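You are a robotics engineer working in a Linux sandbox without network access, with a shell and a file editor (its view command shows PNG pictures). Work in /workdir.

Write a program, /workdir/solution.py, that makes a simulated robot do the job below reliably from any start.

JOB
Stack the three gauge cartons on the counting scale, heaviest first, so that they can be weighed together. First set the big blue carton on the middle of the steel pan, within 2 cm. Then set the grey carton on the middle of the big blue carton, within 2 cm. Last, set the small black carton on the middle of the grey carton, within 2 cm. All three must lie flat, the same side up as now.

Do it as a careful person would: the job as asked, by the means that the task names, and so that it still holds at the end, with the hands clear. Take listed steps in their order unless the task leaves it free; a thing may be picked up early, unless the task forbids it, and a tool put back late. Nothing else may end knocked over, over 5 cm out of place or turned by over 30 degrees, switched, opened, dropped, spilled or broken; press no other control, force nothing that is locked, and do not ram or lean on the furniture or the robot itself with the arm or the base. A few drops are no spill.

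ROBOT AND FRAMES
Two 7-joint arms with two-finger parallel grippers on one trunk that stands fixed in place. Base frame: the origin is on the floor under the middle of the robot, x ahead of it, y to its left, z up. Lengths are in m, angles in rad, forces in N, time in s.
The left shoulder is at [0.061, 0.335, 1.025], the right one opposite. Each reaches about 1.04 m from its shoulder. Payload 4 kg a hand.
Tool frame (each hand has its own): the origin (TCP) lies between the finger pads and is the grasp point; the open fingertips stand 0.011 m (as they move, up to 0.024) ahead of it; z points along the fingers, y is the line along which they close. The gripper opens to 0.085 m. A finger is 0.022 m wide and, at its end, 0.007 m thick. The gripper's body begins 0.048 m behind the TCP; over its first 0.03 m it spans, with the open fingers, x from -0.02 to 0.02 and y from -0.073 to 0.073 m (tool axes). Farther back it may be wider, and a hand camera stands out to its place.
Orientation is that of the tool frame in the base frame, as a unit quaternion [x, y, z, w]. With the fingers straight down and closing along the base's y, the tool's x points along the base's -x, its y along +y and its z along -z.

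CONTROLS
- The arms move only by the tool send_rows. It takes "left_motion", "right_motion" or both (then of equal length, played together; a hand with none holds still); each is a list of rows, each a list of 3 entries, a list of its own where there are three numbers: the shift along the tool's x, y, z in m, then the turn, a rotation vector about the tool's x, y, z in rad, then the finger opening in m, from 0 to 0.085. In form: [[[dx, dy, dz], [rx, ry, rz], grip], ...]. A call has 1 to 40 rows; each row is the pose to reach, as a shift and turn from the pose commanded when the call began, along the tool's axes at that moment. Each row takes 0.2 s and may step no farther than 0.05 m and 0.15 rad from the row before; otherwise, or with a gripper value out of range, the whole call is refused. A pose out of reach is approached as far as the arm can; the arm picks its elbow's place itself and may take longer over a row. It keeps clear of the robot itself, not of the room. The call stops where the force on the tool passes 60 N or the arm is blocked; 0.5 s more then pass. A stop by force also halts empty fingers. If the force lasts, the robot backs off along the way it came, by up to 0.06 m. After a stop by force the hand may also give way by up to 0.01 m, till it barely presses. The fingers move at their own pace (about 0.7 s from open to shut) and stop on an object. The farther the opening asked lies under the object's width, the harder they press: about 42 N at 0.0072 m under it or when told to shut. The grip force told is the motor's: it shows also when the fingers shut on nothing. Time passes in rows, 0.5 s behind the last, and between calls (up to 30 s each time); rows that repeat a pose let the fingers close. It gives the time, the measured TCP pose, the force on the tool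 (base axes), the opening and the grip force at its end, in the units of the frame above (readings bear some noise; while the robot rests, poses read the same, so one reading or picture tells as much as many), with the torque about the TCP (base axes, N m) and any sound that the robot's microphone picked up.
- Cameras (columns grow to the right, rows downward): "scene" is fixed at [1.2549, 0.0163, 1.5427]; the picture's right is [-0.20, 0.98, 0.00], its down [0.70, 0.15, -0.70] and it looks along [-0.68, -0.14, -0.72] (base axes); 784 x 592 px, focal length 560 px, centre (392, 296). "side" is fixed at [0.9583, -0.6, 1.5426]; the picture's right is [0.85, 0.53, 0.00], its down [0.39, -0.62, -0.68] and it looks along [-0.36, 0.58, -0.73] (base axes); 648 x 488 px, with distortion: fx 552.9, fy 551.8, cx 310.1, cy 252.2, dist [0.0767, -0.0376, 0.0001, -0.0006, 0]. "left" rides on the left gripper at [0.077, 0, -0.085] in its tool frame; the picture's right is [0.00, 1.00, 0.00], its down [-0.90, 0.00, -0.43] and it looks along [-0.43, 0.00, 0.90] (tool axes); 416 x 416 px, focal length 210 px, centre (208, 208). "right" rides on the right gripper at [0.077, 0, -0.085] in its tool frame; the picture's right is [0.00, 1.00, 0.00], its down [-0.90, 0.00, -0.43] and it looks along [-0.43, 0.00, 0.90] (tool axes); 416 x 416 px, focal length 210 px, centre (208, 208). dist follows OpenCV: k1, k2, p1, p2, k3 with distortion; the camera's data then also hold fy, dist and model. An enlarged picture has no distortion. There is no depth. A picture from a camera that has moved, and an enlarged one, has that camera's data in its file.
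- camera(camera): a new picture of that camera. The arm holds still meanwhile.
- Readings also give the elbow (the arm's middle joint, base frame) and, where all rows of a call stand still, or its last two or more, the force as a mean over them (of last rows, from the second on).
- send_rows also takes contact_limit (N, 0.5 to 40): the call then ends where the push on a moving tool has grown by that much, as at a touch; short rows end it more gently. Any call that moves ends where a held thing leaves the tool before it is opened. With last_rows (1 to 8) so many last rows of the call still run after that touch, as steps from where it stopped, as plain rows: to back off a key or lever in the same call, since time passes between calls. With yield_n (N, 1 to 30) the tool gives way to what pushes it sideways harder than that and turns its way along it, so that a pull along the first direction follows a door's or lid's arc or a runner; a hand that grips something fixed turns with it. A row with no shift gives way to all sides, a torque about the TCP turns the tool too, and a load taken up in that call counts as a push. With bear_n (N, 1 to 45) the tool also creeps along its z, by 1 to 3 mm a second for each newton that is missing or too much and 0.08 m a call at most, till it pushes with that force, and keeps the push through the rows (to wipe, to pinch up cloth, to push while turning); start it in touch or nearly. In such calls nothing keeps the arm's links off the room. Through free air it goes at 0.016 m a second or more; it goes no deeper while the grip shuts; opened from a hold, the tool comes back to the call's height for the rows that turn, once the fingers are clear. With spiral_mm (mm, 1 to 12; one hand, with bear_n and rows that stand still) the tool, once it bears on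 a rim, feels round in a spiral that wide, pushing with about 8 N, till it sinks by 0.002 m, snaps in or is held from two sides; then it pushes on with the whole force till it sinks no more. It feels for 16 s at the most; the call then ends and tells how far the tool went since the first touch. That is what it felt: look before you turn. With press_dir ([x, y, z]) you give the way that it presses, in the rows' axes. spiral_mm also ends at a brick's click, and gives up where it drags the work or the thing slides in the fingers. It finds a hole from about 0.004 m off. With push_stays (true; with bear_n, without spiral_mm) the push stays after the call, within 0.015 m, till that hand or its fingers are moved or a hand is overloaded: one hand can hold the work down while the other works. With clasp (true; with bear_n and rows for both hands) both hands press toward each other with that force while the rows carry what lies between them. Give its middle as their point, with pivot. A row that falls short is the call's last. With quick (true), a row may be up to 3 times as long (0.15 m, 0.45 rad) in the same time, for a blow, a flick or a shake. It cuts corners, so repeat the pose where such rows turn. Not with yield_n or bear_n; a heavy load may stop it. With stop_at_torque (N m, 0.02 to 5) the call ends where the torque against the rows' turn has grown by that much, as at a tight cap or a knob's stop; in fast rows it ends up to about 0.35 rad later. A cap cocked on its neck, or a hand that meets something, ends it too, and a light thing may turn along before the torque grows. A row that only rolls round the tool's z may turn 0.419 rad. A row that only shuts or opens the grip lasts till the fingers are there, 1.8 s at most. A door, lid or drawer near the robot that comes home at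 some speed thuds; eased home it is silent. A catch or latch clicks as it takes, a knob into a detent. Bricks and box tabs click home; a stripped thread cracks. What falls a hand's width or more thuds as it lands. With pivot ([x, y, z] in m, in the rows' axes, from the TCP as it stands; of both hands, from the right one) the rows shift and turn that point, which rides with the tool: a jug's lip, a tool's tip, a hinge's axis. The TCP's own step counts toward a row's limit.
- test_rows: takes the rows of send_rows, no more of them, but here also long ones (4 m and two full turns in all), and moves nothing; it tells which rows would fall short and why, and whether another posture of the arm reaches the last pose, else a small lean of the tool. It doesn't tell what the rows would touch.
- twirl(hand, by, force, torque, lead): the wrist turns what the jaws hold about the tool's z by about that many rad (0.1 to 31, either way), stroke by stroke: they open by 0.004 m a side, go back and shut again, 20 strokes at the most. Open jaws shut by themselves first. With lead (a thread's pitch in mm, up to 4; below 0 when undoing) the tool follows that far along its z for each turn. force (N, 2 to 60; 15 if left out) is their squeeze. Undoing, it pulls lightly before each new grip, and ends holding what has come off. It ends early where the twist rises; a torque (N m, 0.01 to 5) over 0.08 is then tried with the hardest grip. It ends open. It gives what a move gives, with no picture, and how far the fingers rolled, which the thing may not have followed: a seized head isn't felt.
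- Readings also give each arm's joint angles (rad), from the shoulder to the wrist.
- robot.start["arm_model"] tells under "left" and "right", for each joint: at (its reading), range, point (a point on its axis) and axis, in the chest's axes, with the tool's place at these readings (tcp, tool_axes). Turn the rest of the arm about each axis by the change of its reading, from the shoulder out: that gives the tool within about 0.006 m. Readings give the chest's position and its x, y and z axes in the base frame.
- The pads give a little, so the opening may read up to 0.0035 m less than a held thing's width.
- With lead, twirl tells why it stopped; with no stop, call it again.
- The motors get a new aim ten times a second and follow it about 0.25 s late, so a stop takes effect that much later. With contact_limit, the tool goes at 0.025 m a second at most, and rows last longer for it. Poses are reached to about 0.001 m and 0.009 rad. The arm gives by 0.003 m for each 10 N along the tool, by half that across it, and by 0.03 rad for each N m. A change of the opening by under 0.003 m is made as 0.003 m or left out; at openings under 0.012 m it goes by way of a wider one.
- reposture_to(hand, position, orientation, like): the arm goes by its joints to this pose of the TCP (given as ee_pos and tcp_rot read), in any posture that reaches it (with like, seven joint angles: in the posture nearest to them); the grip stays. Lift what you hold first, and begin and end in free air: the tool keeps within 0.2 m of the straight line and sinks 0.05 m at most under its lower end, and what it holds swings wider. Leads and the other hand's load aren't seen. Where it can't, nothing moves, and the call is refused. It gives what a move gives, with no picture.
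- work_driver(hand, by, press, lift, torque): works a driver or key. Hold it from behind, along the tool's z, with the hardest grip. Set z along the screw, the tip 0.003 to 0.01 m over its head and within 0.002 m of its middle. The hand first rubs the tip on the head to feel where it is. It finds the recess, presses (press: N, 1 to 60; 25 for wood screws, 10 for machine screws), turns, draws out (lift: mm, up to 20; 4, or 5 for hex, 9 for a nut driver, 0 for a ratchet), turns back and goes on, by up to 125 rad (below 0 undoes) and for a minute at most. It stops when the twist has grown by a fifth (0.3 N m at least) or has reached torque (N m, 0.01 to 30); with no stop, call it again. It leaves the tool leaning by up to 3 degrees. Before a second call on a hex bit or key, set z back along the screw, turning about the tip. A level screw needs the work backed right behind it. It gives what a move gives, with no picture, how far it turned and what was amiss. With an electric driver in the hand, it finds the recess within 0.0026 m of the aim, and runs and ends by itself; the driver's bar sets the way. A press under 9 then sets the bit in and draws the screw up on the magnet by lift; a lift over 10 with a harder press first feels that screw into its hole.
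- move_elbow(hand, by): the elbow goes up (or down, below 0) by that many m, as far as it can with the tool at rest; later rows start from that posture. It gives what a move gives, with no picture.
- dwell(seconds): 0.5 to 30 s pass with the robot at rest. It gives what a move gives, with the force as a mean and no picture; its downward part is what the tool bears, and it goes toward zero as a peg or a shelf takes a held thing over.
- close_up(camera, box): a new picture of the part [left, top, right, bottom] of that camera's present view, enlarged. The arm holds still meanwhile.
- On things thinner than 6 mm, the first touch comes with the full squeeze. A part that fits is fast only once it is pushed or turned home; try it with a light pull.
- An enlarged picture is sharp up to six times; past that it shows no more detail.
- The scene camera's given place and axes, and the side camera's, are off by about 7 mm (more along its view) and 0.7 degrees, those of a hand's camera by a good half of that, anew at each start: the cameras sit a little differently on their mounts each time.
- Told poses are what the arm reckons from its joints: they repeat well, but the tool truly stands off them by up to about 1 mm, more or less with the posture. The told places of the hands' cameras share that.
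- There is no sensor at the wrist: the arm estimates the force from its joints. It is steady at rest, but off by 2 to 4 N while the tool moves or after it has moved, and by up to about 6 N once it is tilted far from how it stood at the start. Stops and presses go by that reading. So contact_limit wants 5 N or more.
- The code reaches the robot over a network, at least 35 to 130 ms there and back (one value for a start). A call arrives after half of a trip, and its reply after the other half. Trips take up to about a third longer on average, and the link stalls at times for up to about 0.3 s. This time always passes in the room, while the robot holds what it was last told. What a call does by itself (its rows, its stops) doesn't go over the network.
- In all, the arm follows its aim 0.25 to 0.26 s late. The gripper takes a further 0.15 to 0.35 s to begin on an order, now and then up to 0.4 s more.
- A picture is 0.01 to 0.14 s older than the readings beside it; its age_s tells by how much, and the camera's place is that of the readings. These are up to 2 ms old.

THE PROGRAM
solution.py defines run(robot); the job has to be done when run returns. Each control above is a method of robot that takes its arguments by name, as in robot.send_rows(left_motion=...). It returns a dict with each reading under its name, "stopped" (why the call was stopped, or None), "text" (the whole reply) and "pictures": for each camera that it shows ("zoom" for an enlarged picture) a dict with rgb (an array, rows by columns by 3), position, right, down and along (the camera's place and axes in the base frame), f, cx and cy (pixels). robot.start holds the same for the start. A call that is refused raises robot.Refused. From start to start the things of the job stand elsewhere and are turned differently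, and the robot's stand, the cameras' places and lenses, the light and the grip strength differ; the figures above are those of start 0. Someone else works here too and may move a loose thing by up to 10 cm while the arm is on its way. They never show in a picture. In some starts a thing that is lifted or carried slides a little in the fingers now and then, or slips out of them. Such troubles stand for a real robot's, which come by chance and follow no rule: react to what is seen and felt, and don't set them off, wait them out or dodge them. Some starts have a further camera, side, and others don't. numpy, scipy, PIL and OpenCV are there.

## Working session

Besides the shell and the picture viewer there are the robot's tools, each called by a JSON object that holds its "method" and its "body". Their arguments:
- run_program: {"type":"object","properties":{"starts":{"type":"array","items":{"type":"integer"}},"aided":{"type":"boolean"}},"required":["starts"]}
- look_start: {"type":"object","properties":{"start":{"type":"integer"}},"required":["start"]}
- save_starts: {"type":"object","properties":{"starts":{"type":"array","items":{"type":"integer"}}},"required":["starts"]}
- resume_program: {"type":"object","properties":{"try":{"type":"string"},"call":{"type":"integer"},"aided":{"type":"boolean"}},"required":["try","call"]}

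Start 0 reads:
t: 0.0
left_ee_pos: [0.4468, 0.1068, 1.0888]
left_tcp_rot: [0.0, 1.0, 0.0, 0.0]
left_force: [0.0, 0.0, 0.0]
left_torque: [0.0, 0.0, 0.0]
left_width: 0.0853
left_grasp_force: 0.1
left_joint angles: [0.147, 0.379, -0.574, 1.314, 0.202, 1.506, 2.442]
left_elbow: [0.211, 0.314, 1.417]
right_ee_pos: [0.3848, -0.2525, 1.1624]
right_tcp_rot: [0.001, 1.0, 0.001, 0.0]
right_force: [0.0, 0.0, 0.0]
right_torque: [0.0, 0.0, 0.0]
right_width: 0.0853
right_grasp_force: 0.1
right_joint angles: [2.236, -0.55, 1.239, 1.463, 0.536, 1.834, 2.244]
right_elbow: [0.2002, -0.493, 1.3869]
chest position: [-0.0001, -0.0, 1.0249]
chest axes: [[1.0, 0.0004, 0.0], [-0.0004, 1.0, 0.0], [0.0, 0.0, 1.0]]
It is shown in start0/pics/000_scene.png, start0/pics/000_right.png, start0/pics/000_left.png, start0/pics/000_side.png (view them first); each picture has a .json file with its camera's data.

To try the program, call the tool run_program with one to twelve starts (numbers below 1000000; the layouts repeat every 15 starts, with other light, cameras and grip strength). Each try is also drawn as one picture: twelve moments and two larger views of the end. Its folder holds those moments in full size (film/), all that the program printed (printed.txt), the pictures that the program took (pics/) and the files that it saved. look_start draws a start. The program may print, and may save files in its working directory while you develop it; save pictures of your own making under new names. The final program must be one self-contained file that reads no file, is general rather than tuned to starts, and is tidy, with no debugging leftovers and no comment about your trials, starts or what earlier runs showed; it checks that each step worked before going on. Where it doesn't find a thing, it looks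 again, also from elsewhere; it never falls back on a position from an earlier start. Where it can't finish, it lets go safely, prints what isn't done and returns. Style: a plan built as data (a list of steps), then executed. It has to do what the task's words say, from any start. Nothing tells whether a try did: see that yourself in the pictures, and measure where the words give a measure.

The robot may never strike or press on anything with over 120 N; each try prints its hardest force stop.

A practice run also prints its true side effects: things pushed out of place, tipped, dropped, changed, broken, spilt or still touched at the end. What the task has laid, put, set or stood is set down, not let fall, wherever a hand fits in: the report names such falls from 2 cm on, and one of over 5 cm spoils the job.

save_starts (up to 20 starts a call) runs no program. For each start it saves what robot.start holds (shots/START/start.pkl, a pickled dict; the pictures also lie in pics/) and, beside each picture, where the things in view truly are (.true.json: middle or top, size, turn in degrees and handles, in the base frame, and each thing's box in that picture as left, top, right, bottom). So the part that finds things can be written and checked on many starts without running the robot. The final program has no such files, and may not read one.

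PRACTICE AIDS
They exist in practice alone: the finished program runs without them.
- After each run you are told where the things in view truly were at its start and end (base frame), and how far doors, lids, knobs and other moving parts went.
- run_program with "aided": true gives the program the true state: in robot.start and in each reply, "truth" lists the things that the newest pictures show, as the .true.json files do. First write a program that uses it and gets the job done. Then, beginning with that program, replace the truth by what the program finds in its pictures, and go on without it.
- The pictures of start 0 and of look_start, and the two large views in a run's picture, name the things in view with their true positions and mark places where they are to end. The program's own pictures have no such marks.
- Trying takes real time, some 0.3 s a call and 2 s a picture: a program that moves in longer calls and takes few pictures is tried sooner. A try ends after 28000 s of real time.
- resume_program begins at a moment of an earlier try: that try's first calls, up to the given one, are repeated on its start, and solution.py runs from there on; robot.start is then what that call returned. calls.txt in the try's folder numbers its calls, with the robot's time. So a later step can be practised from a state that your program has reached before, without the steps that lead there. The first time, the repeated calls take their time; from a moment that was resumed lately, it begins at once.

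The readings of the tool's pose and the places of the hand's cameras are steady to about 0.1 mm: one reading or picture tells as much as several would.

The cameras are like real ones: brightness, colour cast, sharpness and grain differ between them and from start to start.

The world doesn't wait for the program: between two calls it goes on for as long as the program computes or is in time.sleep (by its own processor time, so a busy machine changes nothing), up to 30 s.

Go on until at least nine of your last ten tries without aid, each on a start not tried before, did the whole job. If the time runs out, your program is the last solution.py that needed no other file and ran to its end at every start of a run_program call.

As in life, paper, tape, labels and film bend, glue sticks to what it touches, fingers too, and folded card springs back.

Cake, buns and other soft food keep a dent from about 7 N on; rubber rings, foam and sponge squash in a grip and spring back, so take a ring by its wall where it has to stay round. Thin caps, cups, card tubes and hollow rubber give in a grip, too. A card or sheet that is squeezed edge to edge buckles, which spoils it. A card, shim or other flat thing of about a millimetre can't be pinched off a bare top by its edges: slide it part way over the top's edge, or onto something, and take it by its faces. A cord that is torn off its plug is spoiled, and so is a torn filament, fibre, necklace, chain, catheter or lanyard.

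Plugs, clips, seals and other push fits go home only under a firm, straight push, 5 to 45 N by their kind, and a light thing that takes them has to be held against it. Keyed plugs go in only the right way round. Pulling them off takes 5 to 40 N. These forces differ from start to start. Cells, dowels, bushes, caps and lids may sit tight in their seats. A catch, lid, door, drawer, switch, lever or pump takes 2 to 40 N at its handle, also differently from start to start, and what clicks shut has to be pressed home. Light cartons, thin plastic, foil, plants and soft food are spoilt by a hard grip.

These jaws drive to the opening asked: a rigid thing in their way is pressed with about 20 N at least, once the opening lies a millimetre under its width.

```bash
cd /workdir; ls -laR . | head -50; cat start0/pics/*.json; nproc; free -g; python3 -c "import cv2, scipy, numpy; print(cv2.__version__, scipy.__version__, numpy.__version__)"
```

```text
.:
total 16
drwxr-xr-x  4 agent agent 4096 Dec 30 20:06 .
drwxr-xr-x 22 root  root  4096 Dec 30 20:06 ..
drwxr-xr-x  2 agent agent 4096 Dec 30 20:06 pics
drwxr-xr-x  3 agent agent 4096 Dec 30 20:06 start0

./pics:
total 8
drwxr-xr-x 2 agent agent 4096 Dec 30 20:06 .
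drwxr-xr-x 4 agent agent 4096 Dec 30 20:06 ..

./start0:
total 12
drwxr-xr-x 3 agent agent 4096 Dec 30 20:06 .
drwxr-xr-x 4 agent agent 4096 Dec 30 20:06 ..
drwxr-xr-x 2 agent agent 4096 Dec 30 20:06 pics

./start0/pics:
total 1532
drwxr-xr-x 2 agent agent   4096 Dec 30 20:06 .
drwxr-xr-x 3 agent agent   4096 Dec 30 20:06 ..
-rw-r--r-- 1 agent agent    196 Jan  1  1970 000_left.json
-rw-r--r-- 1 agent agent 216738 Jan  1  1970 000_left.png
-rw-r--r-- 1 agent agent    196 Jan  1  1970 000_right.json
-rw-r--r-- 1 agent agent 240605 Jan  1  1970 000_right.png
-rw-r--r-- 1 agent agent    198 Jan  1  1970 000_scene.json
-rw-r--r-- 1 agent agent 577392 Jan  1  1970 000_scene.png
-rw-r--r-- 1 agent agent    273 Jan  1  1970 000_side.json
-rw-r--r-- 1 agent agent 507235 Jan  1  1970 000_side.png
{"position": [0.3697, 0.1069, 1.1731], "right": [0.0015, 1.0, 0.0005], "down": [0.9032, -0.0015, 0.4293], "along": [0.4293, -0.0002, -0.9032], "f": 210.0, "cx": 208.0, "cy": 208.0, "age_s": 0.103}{"position": [0.3079, -0.2523, 1.2468], "right": [0.0024, 1.0, 0.0025], "down": [0.9034, -0.0032, 0.4288], "along": [0.4289, 0.0013, -0.9034], "f": 210.0, "cx": 208.0, "cy": 208.0, "age_s": 0.115}{"position": [1.2549, 0.0163, 1.5427], "right": [-0.2048, 0.9788, 0.0], "down": [0.7022, 0.1469, -0.6966], "along": [-0.6819, -0.1426, -0.7174], "f": 560.2, "cx": 392.0, "cy": 296.0, "age_s": 0.119}{"position": [0.9583, -0.6, 1.5426], "right": [0.8485, 0.5292, 0.0], "down": [0.3869, -0.6204, -0.6822], "along": [-0.361, 0.5789, -0.7311], "f": 552.9, "cx": 310.1, "cy": 252.2, "fy": 551.8, "dist": [0.0767, -0.0376, 0.0001, -0.0006, 0], "model": "radial", "age_s": 0.123}2
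               total        used        free      shared  buff/cache   available
Mem:               3           0           3           0           0           3
Swap:              0           0           0
4.12.0 1.16.1 2.3.5
```

View /workdir/start0/pics/000_scene.png

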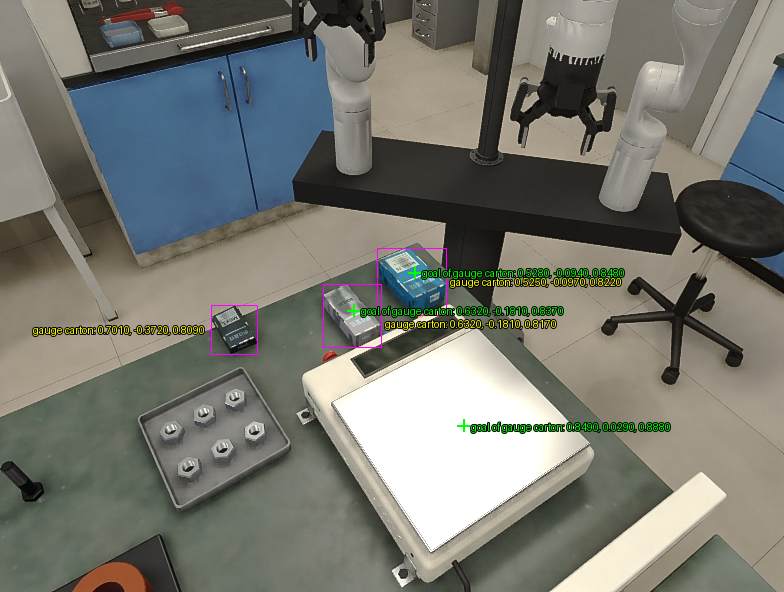

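View /workdir/start0/pics/000_right.png

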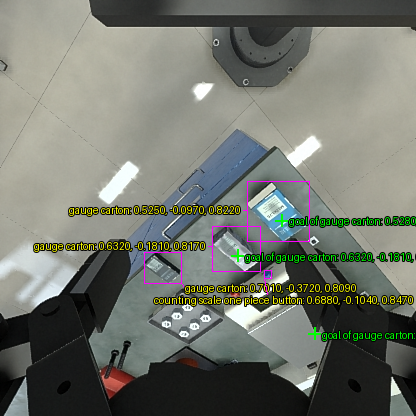

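View /workdir/start0/pics/000_left.png

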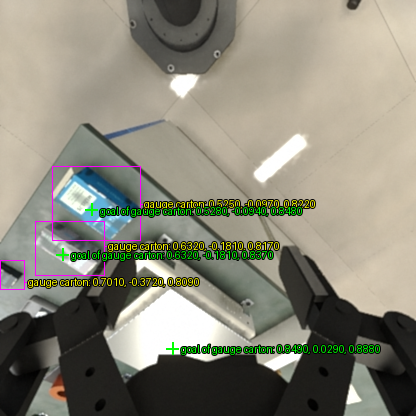

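View /workdir/start0/pics/000_side.png

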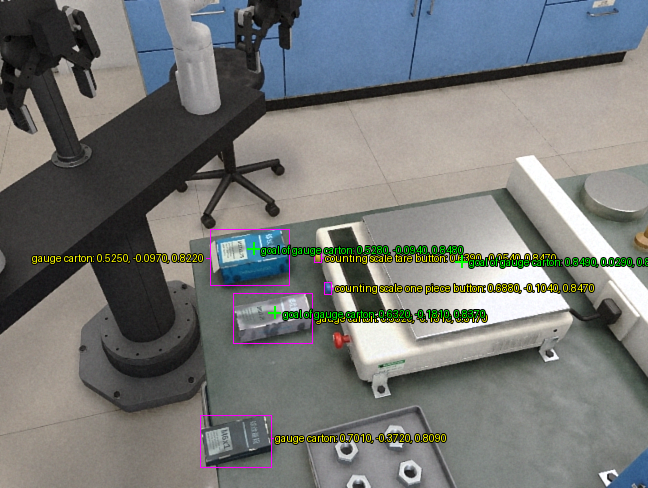

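{"method": "save_starts", "body": {"starts": [0,1,2,3,4,5,6,7,8,9,10,11,12,13,14,15,16,17,18,19]}}

```text
shots/0: start.pkl, pics/000_scene.true.json, pics/000_right.true.json, pics/000_left.true.json, pics/000_side.true.json
shots/1: start.pkl, pics/000_scene.true.json, pics/000_right.true.json, pics/000_left.true.json, pics/000_side.true.json
shots/2: start.pkl, pics/000_scene.true.json, pics/000_right.true.json, pics/000_left.true.json, pics/000_side.true.json
shots/3: start.pkl, pics/000_scene.true.json, pics/000_right.true.json, pics/000_left.true.json, pics/000_side.true.json
shots/4: start.pkl, pics/000_scene.true.json, pics/000_right.true.json, pics/000_left.true.json, pics/000_side.true.json
shots/5: start.pkl, pics/000_scene.true.json, pics/000_right.true.json, pics/000_left.true.json, pics/000_side.true.json
shots/6: start.pkl, pics/000_scene.true.json, pics/000_right.true.json, pics/000_left.true.json, pics/000_side.true.json
shots/7: start.pkl, pics/000_scene.true.json, pics/000_right.true.json, pics/000_left.true.json, pics/000_side.true.json
shots/8: start.pkl, pics/000_scene.true.json, pics/000_right.true.json, pics/000_left.true.json, pics/000_side.true.json
shots/9: start.pkl, pics/000_scene.true.json, pics/000_right.true.json, pics/000_left.true.json, pics/000_side.true.json
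shots/10: start.pkl, pics/000_scene.true.json, pics/000_right.true.json, pics/000_left.true.json, pics/000_side.true.json
shots/11: start.pkl, pics/000_scene.true.json, pics/000_right.true.json, pics/000_left.true.json, pics/000_side.true.json
shots/12: start.pkl, pics/000_scene.true.json, pics/000_right.true.json, pics/000_left.true.json, pics/000_side.true.json
shots/13: start.pkl, pics/000_scene.true.json, pics/000_right.true.json, pics/000_left.true.json, pics/000_side.true.json
shots/14: start.pkl, pics/000_scene.true.json, pics/000_right.true.json, pics/000_left.true.json, pics/000_side.true.json
shots/15: start.pkl, pics/000_scene.true.json, pics/000_right.true.json, pics/000_left.true.json, pics/000_side.true.json
shots/16: start.pkl, pics/000_scene.true.json, pics/000_right.true.json, pics/000_left.true.json, pics/000_side.true.json
shots/17: start.pkl, pics/000_scene.true.json, pics/000_right.true.json, pics/000_left.true.json, pics/000_side.true.json
shots/18: start.pkl, pics/000_scene.true.json, pics/000_right.true.json, pics/000_left.true.json, pics/000_side.true.json
shots/19: start.pkl, pics/000_scene.true.json, pics/000_right.true.json, pics/000_left.true.json, pics/000_side.true.json
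```

```bash
cd /workdir; ls shots/0 shots/0/pics; cat shots/0/pics/000_scene.true.json; echo; cat shots/0/pics/000_side.true.json; echo; python3 -c "
import pickle
d=pickle.load(open('shots/0/start.pkl','rb'))
for k,v in d.items():
    if k=='pictures':
        for c,p in v.items(): print(c,{a:(b.shape if a=='rgb' else b) for a,b in p.items()})
    else: print(k,repr(v))
"
```

```text
shots/0:
pics
start.pkl

shots/0/pics:
000_left.json
000_left.png
000_left.true.json
000_right.json
000_right.png
000_right.true.json
000_scene.json
000_scene.png
000_scene.true.json
000_side.json
000_side.png
000_side.true.json
{"time_s": 0.0, "things": [{"name": "gauge carton", "centre": [0.525, -0.097, 0.822], "size": [0.07, 0.13, 0.045], "yaw": -45.0, "tilt": 0, "foot_top_z": [0.8, 0.845], "box": [377, 248, 446, 315]}, {"name": "counting scale pan", "top": [0.849, 0.029, 0.888], "size": [0.22, 0.2], "yaw": -45.0}, {"name": "gauge carton", "centre": [0.632, -0.181, 0.817], "size": [0.05, 0.12, 0.034], "yaw": -45.0, "tilt": 0, "foot_top_z": [0.8, 0.834], "box": [323, 284, 381, 347]}, {"name": "gauge carton", "centre": [0.701, -0.372, 0.809], "size": [0.049, 0.09, 0.018], "yaw": -45.0, "tilt": 0, "foot_top_z": [0.8, 0.818], "box": [211, 305, 257, 354]}, {"name": "counting scale tare button", "centre": [0.639, -0.054, 0.847], "handles": [[0.636, -0.057, 0.847]], "moves": "slides", "axis": [0.71, 0.71, 0.0], "now": -0.0, "shut_open": [0.0, 0.003]}, {"name": "counting scale one piece button", "centre": [0.688, -0.104, 0.847], "handles": [[0.685, -0.107, 0.847]], "moves": "slides", "axis": [0.71, 0.71, 0.0], "now": -0.0, "shut_open": [0.0, 0.003]}]}
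{"time_s": 0.0, "things": [{"name": "gauge carton", "centre": [0.525, -0.097, 0.822], "size": [0.07, 0.13, 0.045], "yaw": -45.0, "tilt": 0, "foot_top_z": [0.8, 0.845], "box": [210, 229, 289, 285]}, {"name": "counting scale pan", "top": [0.849, 0.029, 0.888], "size": [0.22, 0.2], "yaw": -45.0}, {"name": "gauge carton", "centre": [0.632, -0.181, 0.817], "size": [0.05, 0.12, 0.034], "yaw": -45.0, "tilt": 0, "foot_top_z": [0.8, 0.834], "box": [233, 293, 312, 343]}, {"name": "gauge carton", "centre": [0.701, -0.372, 0.809], "size": [0.049, 0.09, 0.018], "yaw": -45.0, "tilt": 0, "foot_top_z": [0.8, 0.818], "box": [200, 415, 271, 467]}, {"name": "counting scale tare button", "centre": [0.639, -0.054, 0.847], "handles": [[0.636, -0.057, 0.847]], "moves": "slides", "axis": [0.71, 0.71, 0.0], "now": -0.0, "shut_open": [0.0, 0.003], "box": [314, 251, 321, 262]}, {"name": "counting scale one piece button", "centre": [0.688, -0.104, 0.847], "handles": [[0.685, -0.107, 0.847]], "moves": "slides", "axis": [0.71, 0.71, 0.0], "now": -0.0, "shut_open": [0.0, 0.003], "box": [324, 282, 331, 294]}]}
stopped None
text 't: 0.0\nleft_ee_pos: [0.4468, 0.1068, 1.0888]\nleft_tcp_rot: [0.0, 1.0, 0.0, 0.0]\nleft_force: [0.0, 0.0, 0.0]\nleft_torque: [0.0, 0.0, 0.0]\nleft_width: 0.0853\nleft_grasp_force: 0.1\nleft_joint angles: [0.147, 0.379, -0.574, 1.314, 0.202, 1.506, 2.442]\nleft_elbow: [0.211, 0.314, 1.417]\nright_ee_pos: [0.3848, -0.2525, 1.1624]\nright_tcp_rot: [0.001, 1.0, 0.001, 0.0]\nright_force: [0.0, 0.0, 0.0]\nright_torque: [0.0, 0.0, 0.0]\nright_width: 0.0853\nright_grasp_force: 0.1\nright_joint angles: [2.236, -0.55, 1.239, 1.463, 0.536, 1.834, 2.244]\nright_elbow: [0.2002, -0.493, 1.3869]\nchest position: [-0.0001, -0.0, 1.0249]\nchest axes: [[1.0, 0.0004, 0.0], [-0.0004, 1.0, 0.0], [0.0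, 0.0, 1.0]]'
t 0.0
left_ee_pos [0.4468, 0.1068, 1.0888]
left_tcp_rot [0.0, 1.0, 0.0, 0.0]
left_force [0.0, 0.0, 0.0]
left_torque [0.0, 0.0, 0.0]
left_width 0.0853
left_grasp_force 0.1
left_joint angles [0.147, 0.379, -0.574, 1.314, 0.202, 1.506, 2.442]
left_elbow [0.211, 0.314, 1.417]
right_ee_pos [0.3848, -0.2525, 1.1624]
right_tcp_rot [0.001, 1.0, 0.001, 0.0]
right_force [0.0, 0.0, 0.0]
right_torque [0.0, 0.0, 0.0]
right_width 0.0853
right_grasp_force 0.1
right_joint angles [2.236, -0.55, 1.239, 1.463, 0.536, 1.834, 2.244]
right_elbow [0.2002, -0.493, 1.3869]
chest position [-0.0001, -0.0, 1.0249]
chest axes [[1.0, 0.0004, 0.0], [-0.0004, 1.0, 0.0], [0.0, 0.0, 1.0]]
scene {'position': array([1.2549, 0.0163, 1.5427]), 'right': array([-0.2048,  0.9788,  0.    ]), 'down': array([ 0.7022,  0.1469, -0.6966]), 'along': array([-0.6819, -0.1426, -0.7174]), 'f': 560.2, 'cx': 392.0, 'cy': 296.0, 'age_s': 0.119, 'rgb': (592, 784, 3)}
right {'position': array([ 0.3079, -0.2523,  1.2468]), 'right': array([0.0024, 1.    , 0.0025]), 'down': array([ 0.9034, -0.0032,  0.4288]), 'along': array([ 0.4289,  0.0013, -0.9034]), 'f': 210.0, 'cx': 208.0, 'cy': 208.0, 'age_s': 0.115, 'rgb': (416, 416, 3)}
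left {'position': array([0.3697, 0.1069, 1.1731]), 'right': array([1.5e-03, 1.0e+00, 5.0e-04]), 'down': array([ 0.9032, -0.0015,  0.4293]), 'along': array([ 4.293e-01, -2.000e-04, -9.032e-01]), 'f': 210.0, 'cx': 208.0, 'cy': 208.0, 'age_s': 0.103, 'rgb': (416, 416, 3)}
side {'position': array([ 0.9583, -0.6   ,  1.5426]), 'right': array([0.8485, 0.5292, 0.    ]), 'down': array([ 0.3869, -0.6204, -0.6822]), 'along': array([-0.361 ,  0.5789, -0.7311]), 'f': 552.9, 'cx': 310.1, 'cy': 252.2, 'fy': 551.8, 'dist': array([ 0.0767, -0.0376,  0.0001, -0.0006,  0.    ]), 'model': 'radial', 'age_s': 0.123, 'rgb': (488, 648, 3)}
arm_model {'left': {'at': [0.14643, 0.37804, -0.57491, 1.31423, 0.20263, 1.50709, 2.44102], 'range': [[-3.05433, 3.05433], [-2.19911, 2.19911], [-3.05433, 3.05433], [0.03491, 2.53073], [-3.05433, 3.05433], [-2.04204, 2.04204], [-3.05433, 3.05433]], 'point': [[0.06, 0.33, -0.1284], [0.0608, 0.3353, 0.0], [0.1385, 0.3303, 0.1955], [0.2114, 0.3141, 0.3923], [0.3663, 0.1751, 0.3803], [0.447, 0.1067, 0.3736], [0.4469, 0.1066, 0.2061]], 'axis': [[0.0, 0.0, -1.0], [0.1459, 0.9893, 0.0], [0.3652, -0.0538, 0.9294], [0.6224, 0.7565, -0.2007], [0.7623, -0.6441, -0.0637], [0.6454, 0.7638, 0.0001], [0.0001, 0.0001, -1.0]], 'slides': [False, False, False, False, False, False, False], 'tcp': [0.4469, 0.1066, 0.0641], 'tool_axes': [[-1.0, 0.0011, -0.0001], [0.0011, 1.0, 0.0001], [0.0001, 0.0001, -1.0]]}, 'right': {'at': [2.23594, -0.54995, 1.23866, 1.46259, 0.53582, 1.83434, 2.24414], 'range': [[-3.05433, 3.05433], [-2.19911, 2.19911], [-3.05433, 3.05433], [0.03491, 2.53073], [-3.05433, 3.05433], [-2.04204, 2.04204], [-3.05433, 3.05433]], 'point': [[0.06, -0.33, -0.1284], [0.0642, -0.3267, 0.0], [0.1371, -0.4093, 0.1794], [0.2002, -0.493, 0.3619], [0.3212, -0.3333, 0.4195],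 [0.385, -0.2534, 0.4472], [0.3848, -0.253, 0.2798]], 'axis': [[0.0, 0.0, 1.0], [-0.7868, -0.6172, 0.0], [-0.3225, 0.4112, -0.8526], [-0.7539, 0.433, 0.4941], [-0.6038, -0.753, -0.2615], [-0.7804, 0.6253, 0.0015], [0.0005, -0.0017, 1.0]], 'slides': [False, False, False, False, False, False, False], 'tcp': [0.3847, -0.2528, 0.1377], 'tool_axes': [[-1.0, 0.0022, 0.0005], [0.0022, 1.0, 0.0017], [-0.0005, 0.0017, -1.0]]}}
```

```bash
cd /workdir; python3 -c "
import pickle, json, glob
import numpy as np
for s in range(20):
    d=pickle.load(open(f'shots/{s}/start.pkl','rb'))
    print('---',s, list(d['pictures']), 'L',d['left_ee_pos'],d['left_tcp_rot'],'R',d['right_ee_pos'],d['right_tcp_rot'], d['chest position'])
    p=d['pictures']['scene']; print('   scene',p['position'],p['along'],p['f'],p['rgb'].shape, p.get('dist'))
    if 'side' in d['pictures']:
        p=d['pictures']['side']; print('   side',p['position'],p['along'],p['f'],p['rgb'].shape, p.get('dist'))
    seen={}
    for f in sorted(glob.glob(f'shots/{s}/pics/*.true.json')):
        for t in json.load(open(f))['things']:
            if 'button' in t['name']: continue
            k=(t['name'],tuple(t['size']))
            seen.setdefault(k,[t,[]])[1].append(f.split('_')[1].split('.')[0])
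    for k,(t,c) in sorted(seen.items()):
        print('   ',t['name'],t.get('centre',t.get('top')),t['size'],t['yaw'],t.get('foot_top_z'),c)
"
python3 -c "
from PIL import Image
for k in range(4):
    W=Image.new('RGB',(784*2,592*2))
    for i in range(4):
        s=k*4+i
        W.paste(Image.open(f'/workdir/shots/{s}/pics/000_scene.png'),((i%2)*784,(i//2)*592))
    W.save(f'/workdir/pics/m{k}.png')
"
```

```text
--- 0 ['scene', 'right', 'left', 'side'] L [0.4468, 0.1068, 1.0888] [0.0, 1.0, 0.0, 0.0] R [0.3848, -0.2525, 1.1624] [0.001, 1.0, 0.001, 0.0] [-0.0001, -0.0, 1.0249]
   scene [1.2549 0.0163 1.5427] [-0.6819 -0.1426 -0.7174] 560.2 (592, 784, 3) None
   side [ 0.9583 -0.6     1.5426] [-0.361   0.5789 -0.7311] 552.9 (488, 648, 3) [ 0.0767 -0.0376  0.0001 -0.0006  0.    ]
    counting scale pan [0.849, 0.029, 0.888] [0.22, 0.2] -45.0 None ['left', 'right', 'scene', 'side']
    gauge carton [0.701, -0.372, 0.809] [0.049, 0.09, 0.018] -45.0 [0.8, 0.818] ['left', 'right', 'scene', 'side']
    gauge carton [0.632, -0.181, 0.817] [0.05, 0.12, 0.034] -45.0 [0.8, 0.834] ['left', 'right', 'scene', 'side']
    gauge carton [0.525, -0.097, 0.822] [0.07, 0.13, 0.045] -45.0 [0.8, 0.845] ['left', 'right', 'scene', 'side']
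--- 1 ['scene', 'right', 'left', 'side'] L [0.4544, -0.0673, 1.0929] [0.001, 1.0, 0.0, 0.0] R [0.3011, -0.4521, 1.145] [0.0, 1.0, 0.0, 0.0] [-0.0, -0.0001, 1.0248]
   scene [ 0.1957 -1.0839  1.41  ] [ 0.3383  0.7533 -0.5641] 758.5 (592, 784, 3) None
   side [ 0.9929 -0.9247  1.4318] [-0.5618  0.5633 -0.6059] 537.7 (488, 648, 3) [ 0.0767 -0.0376  0.0001 -0.0006  0.    ]Traceback (most recent call last):
  File "<string>", line 14, in <module>
    k=(t['name'],tuple(t['size']))
                       ~^^^^^^^^
KeyError: 'size'
```

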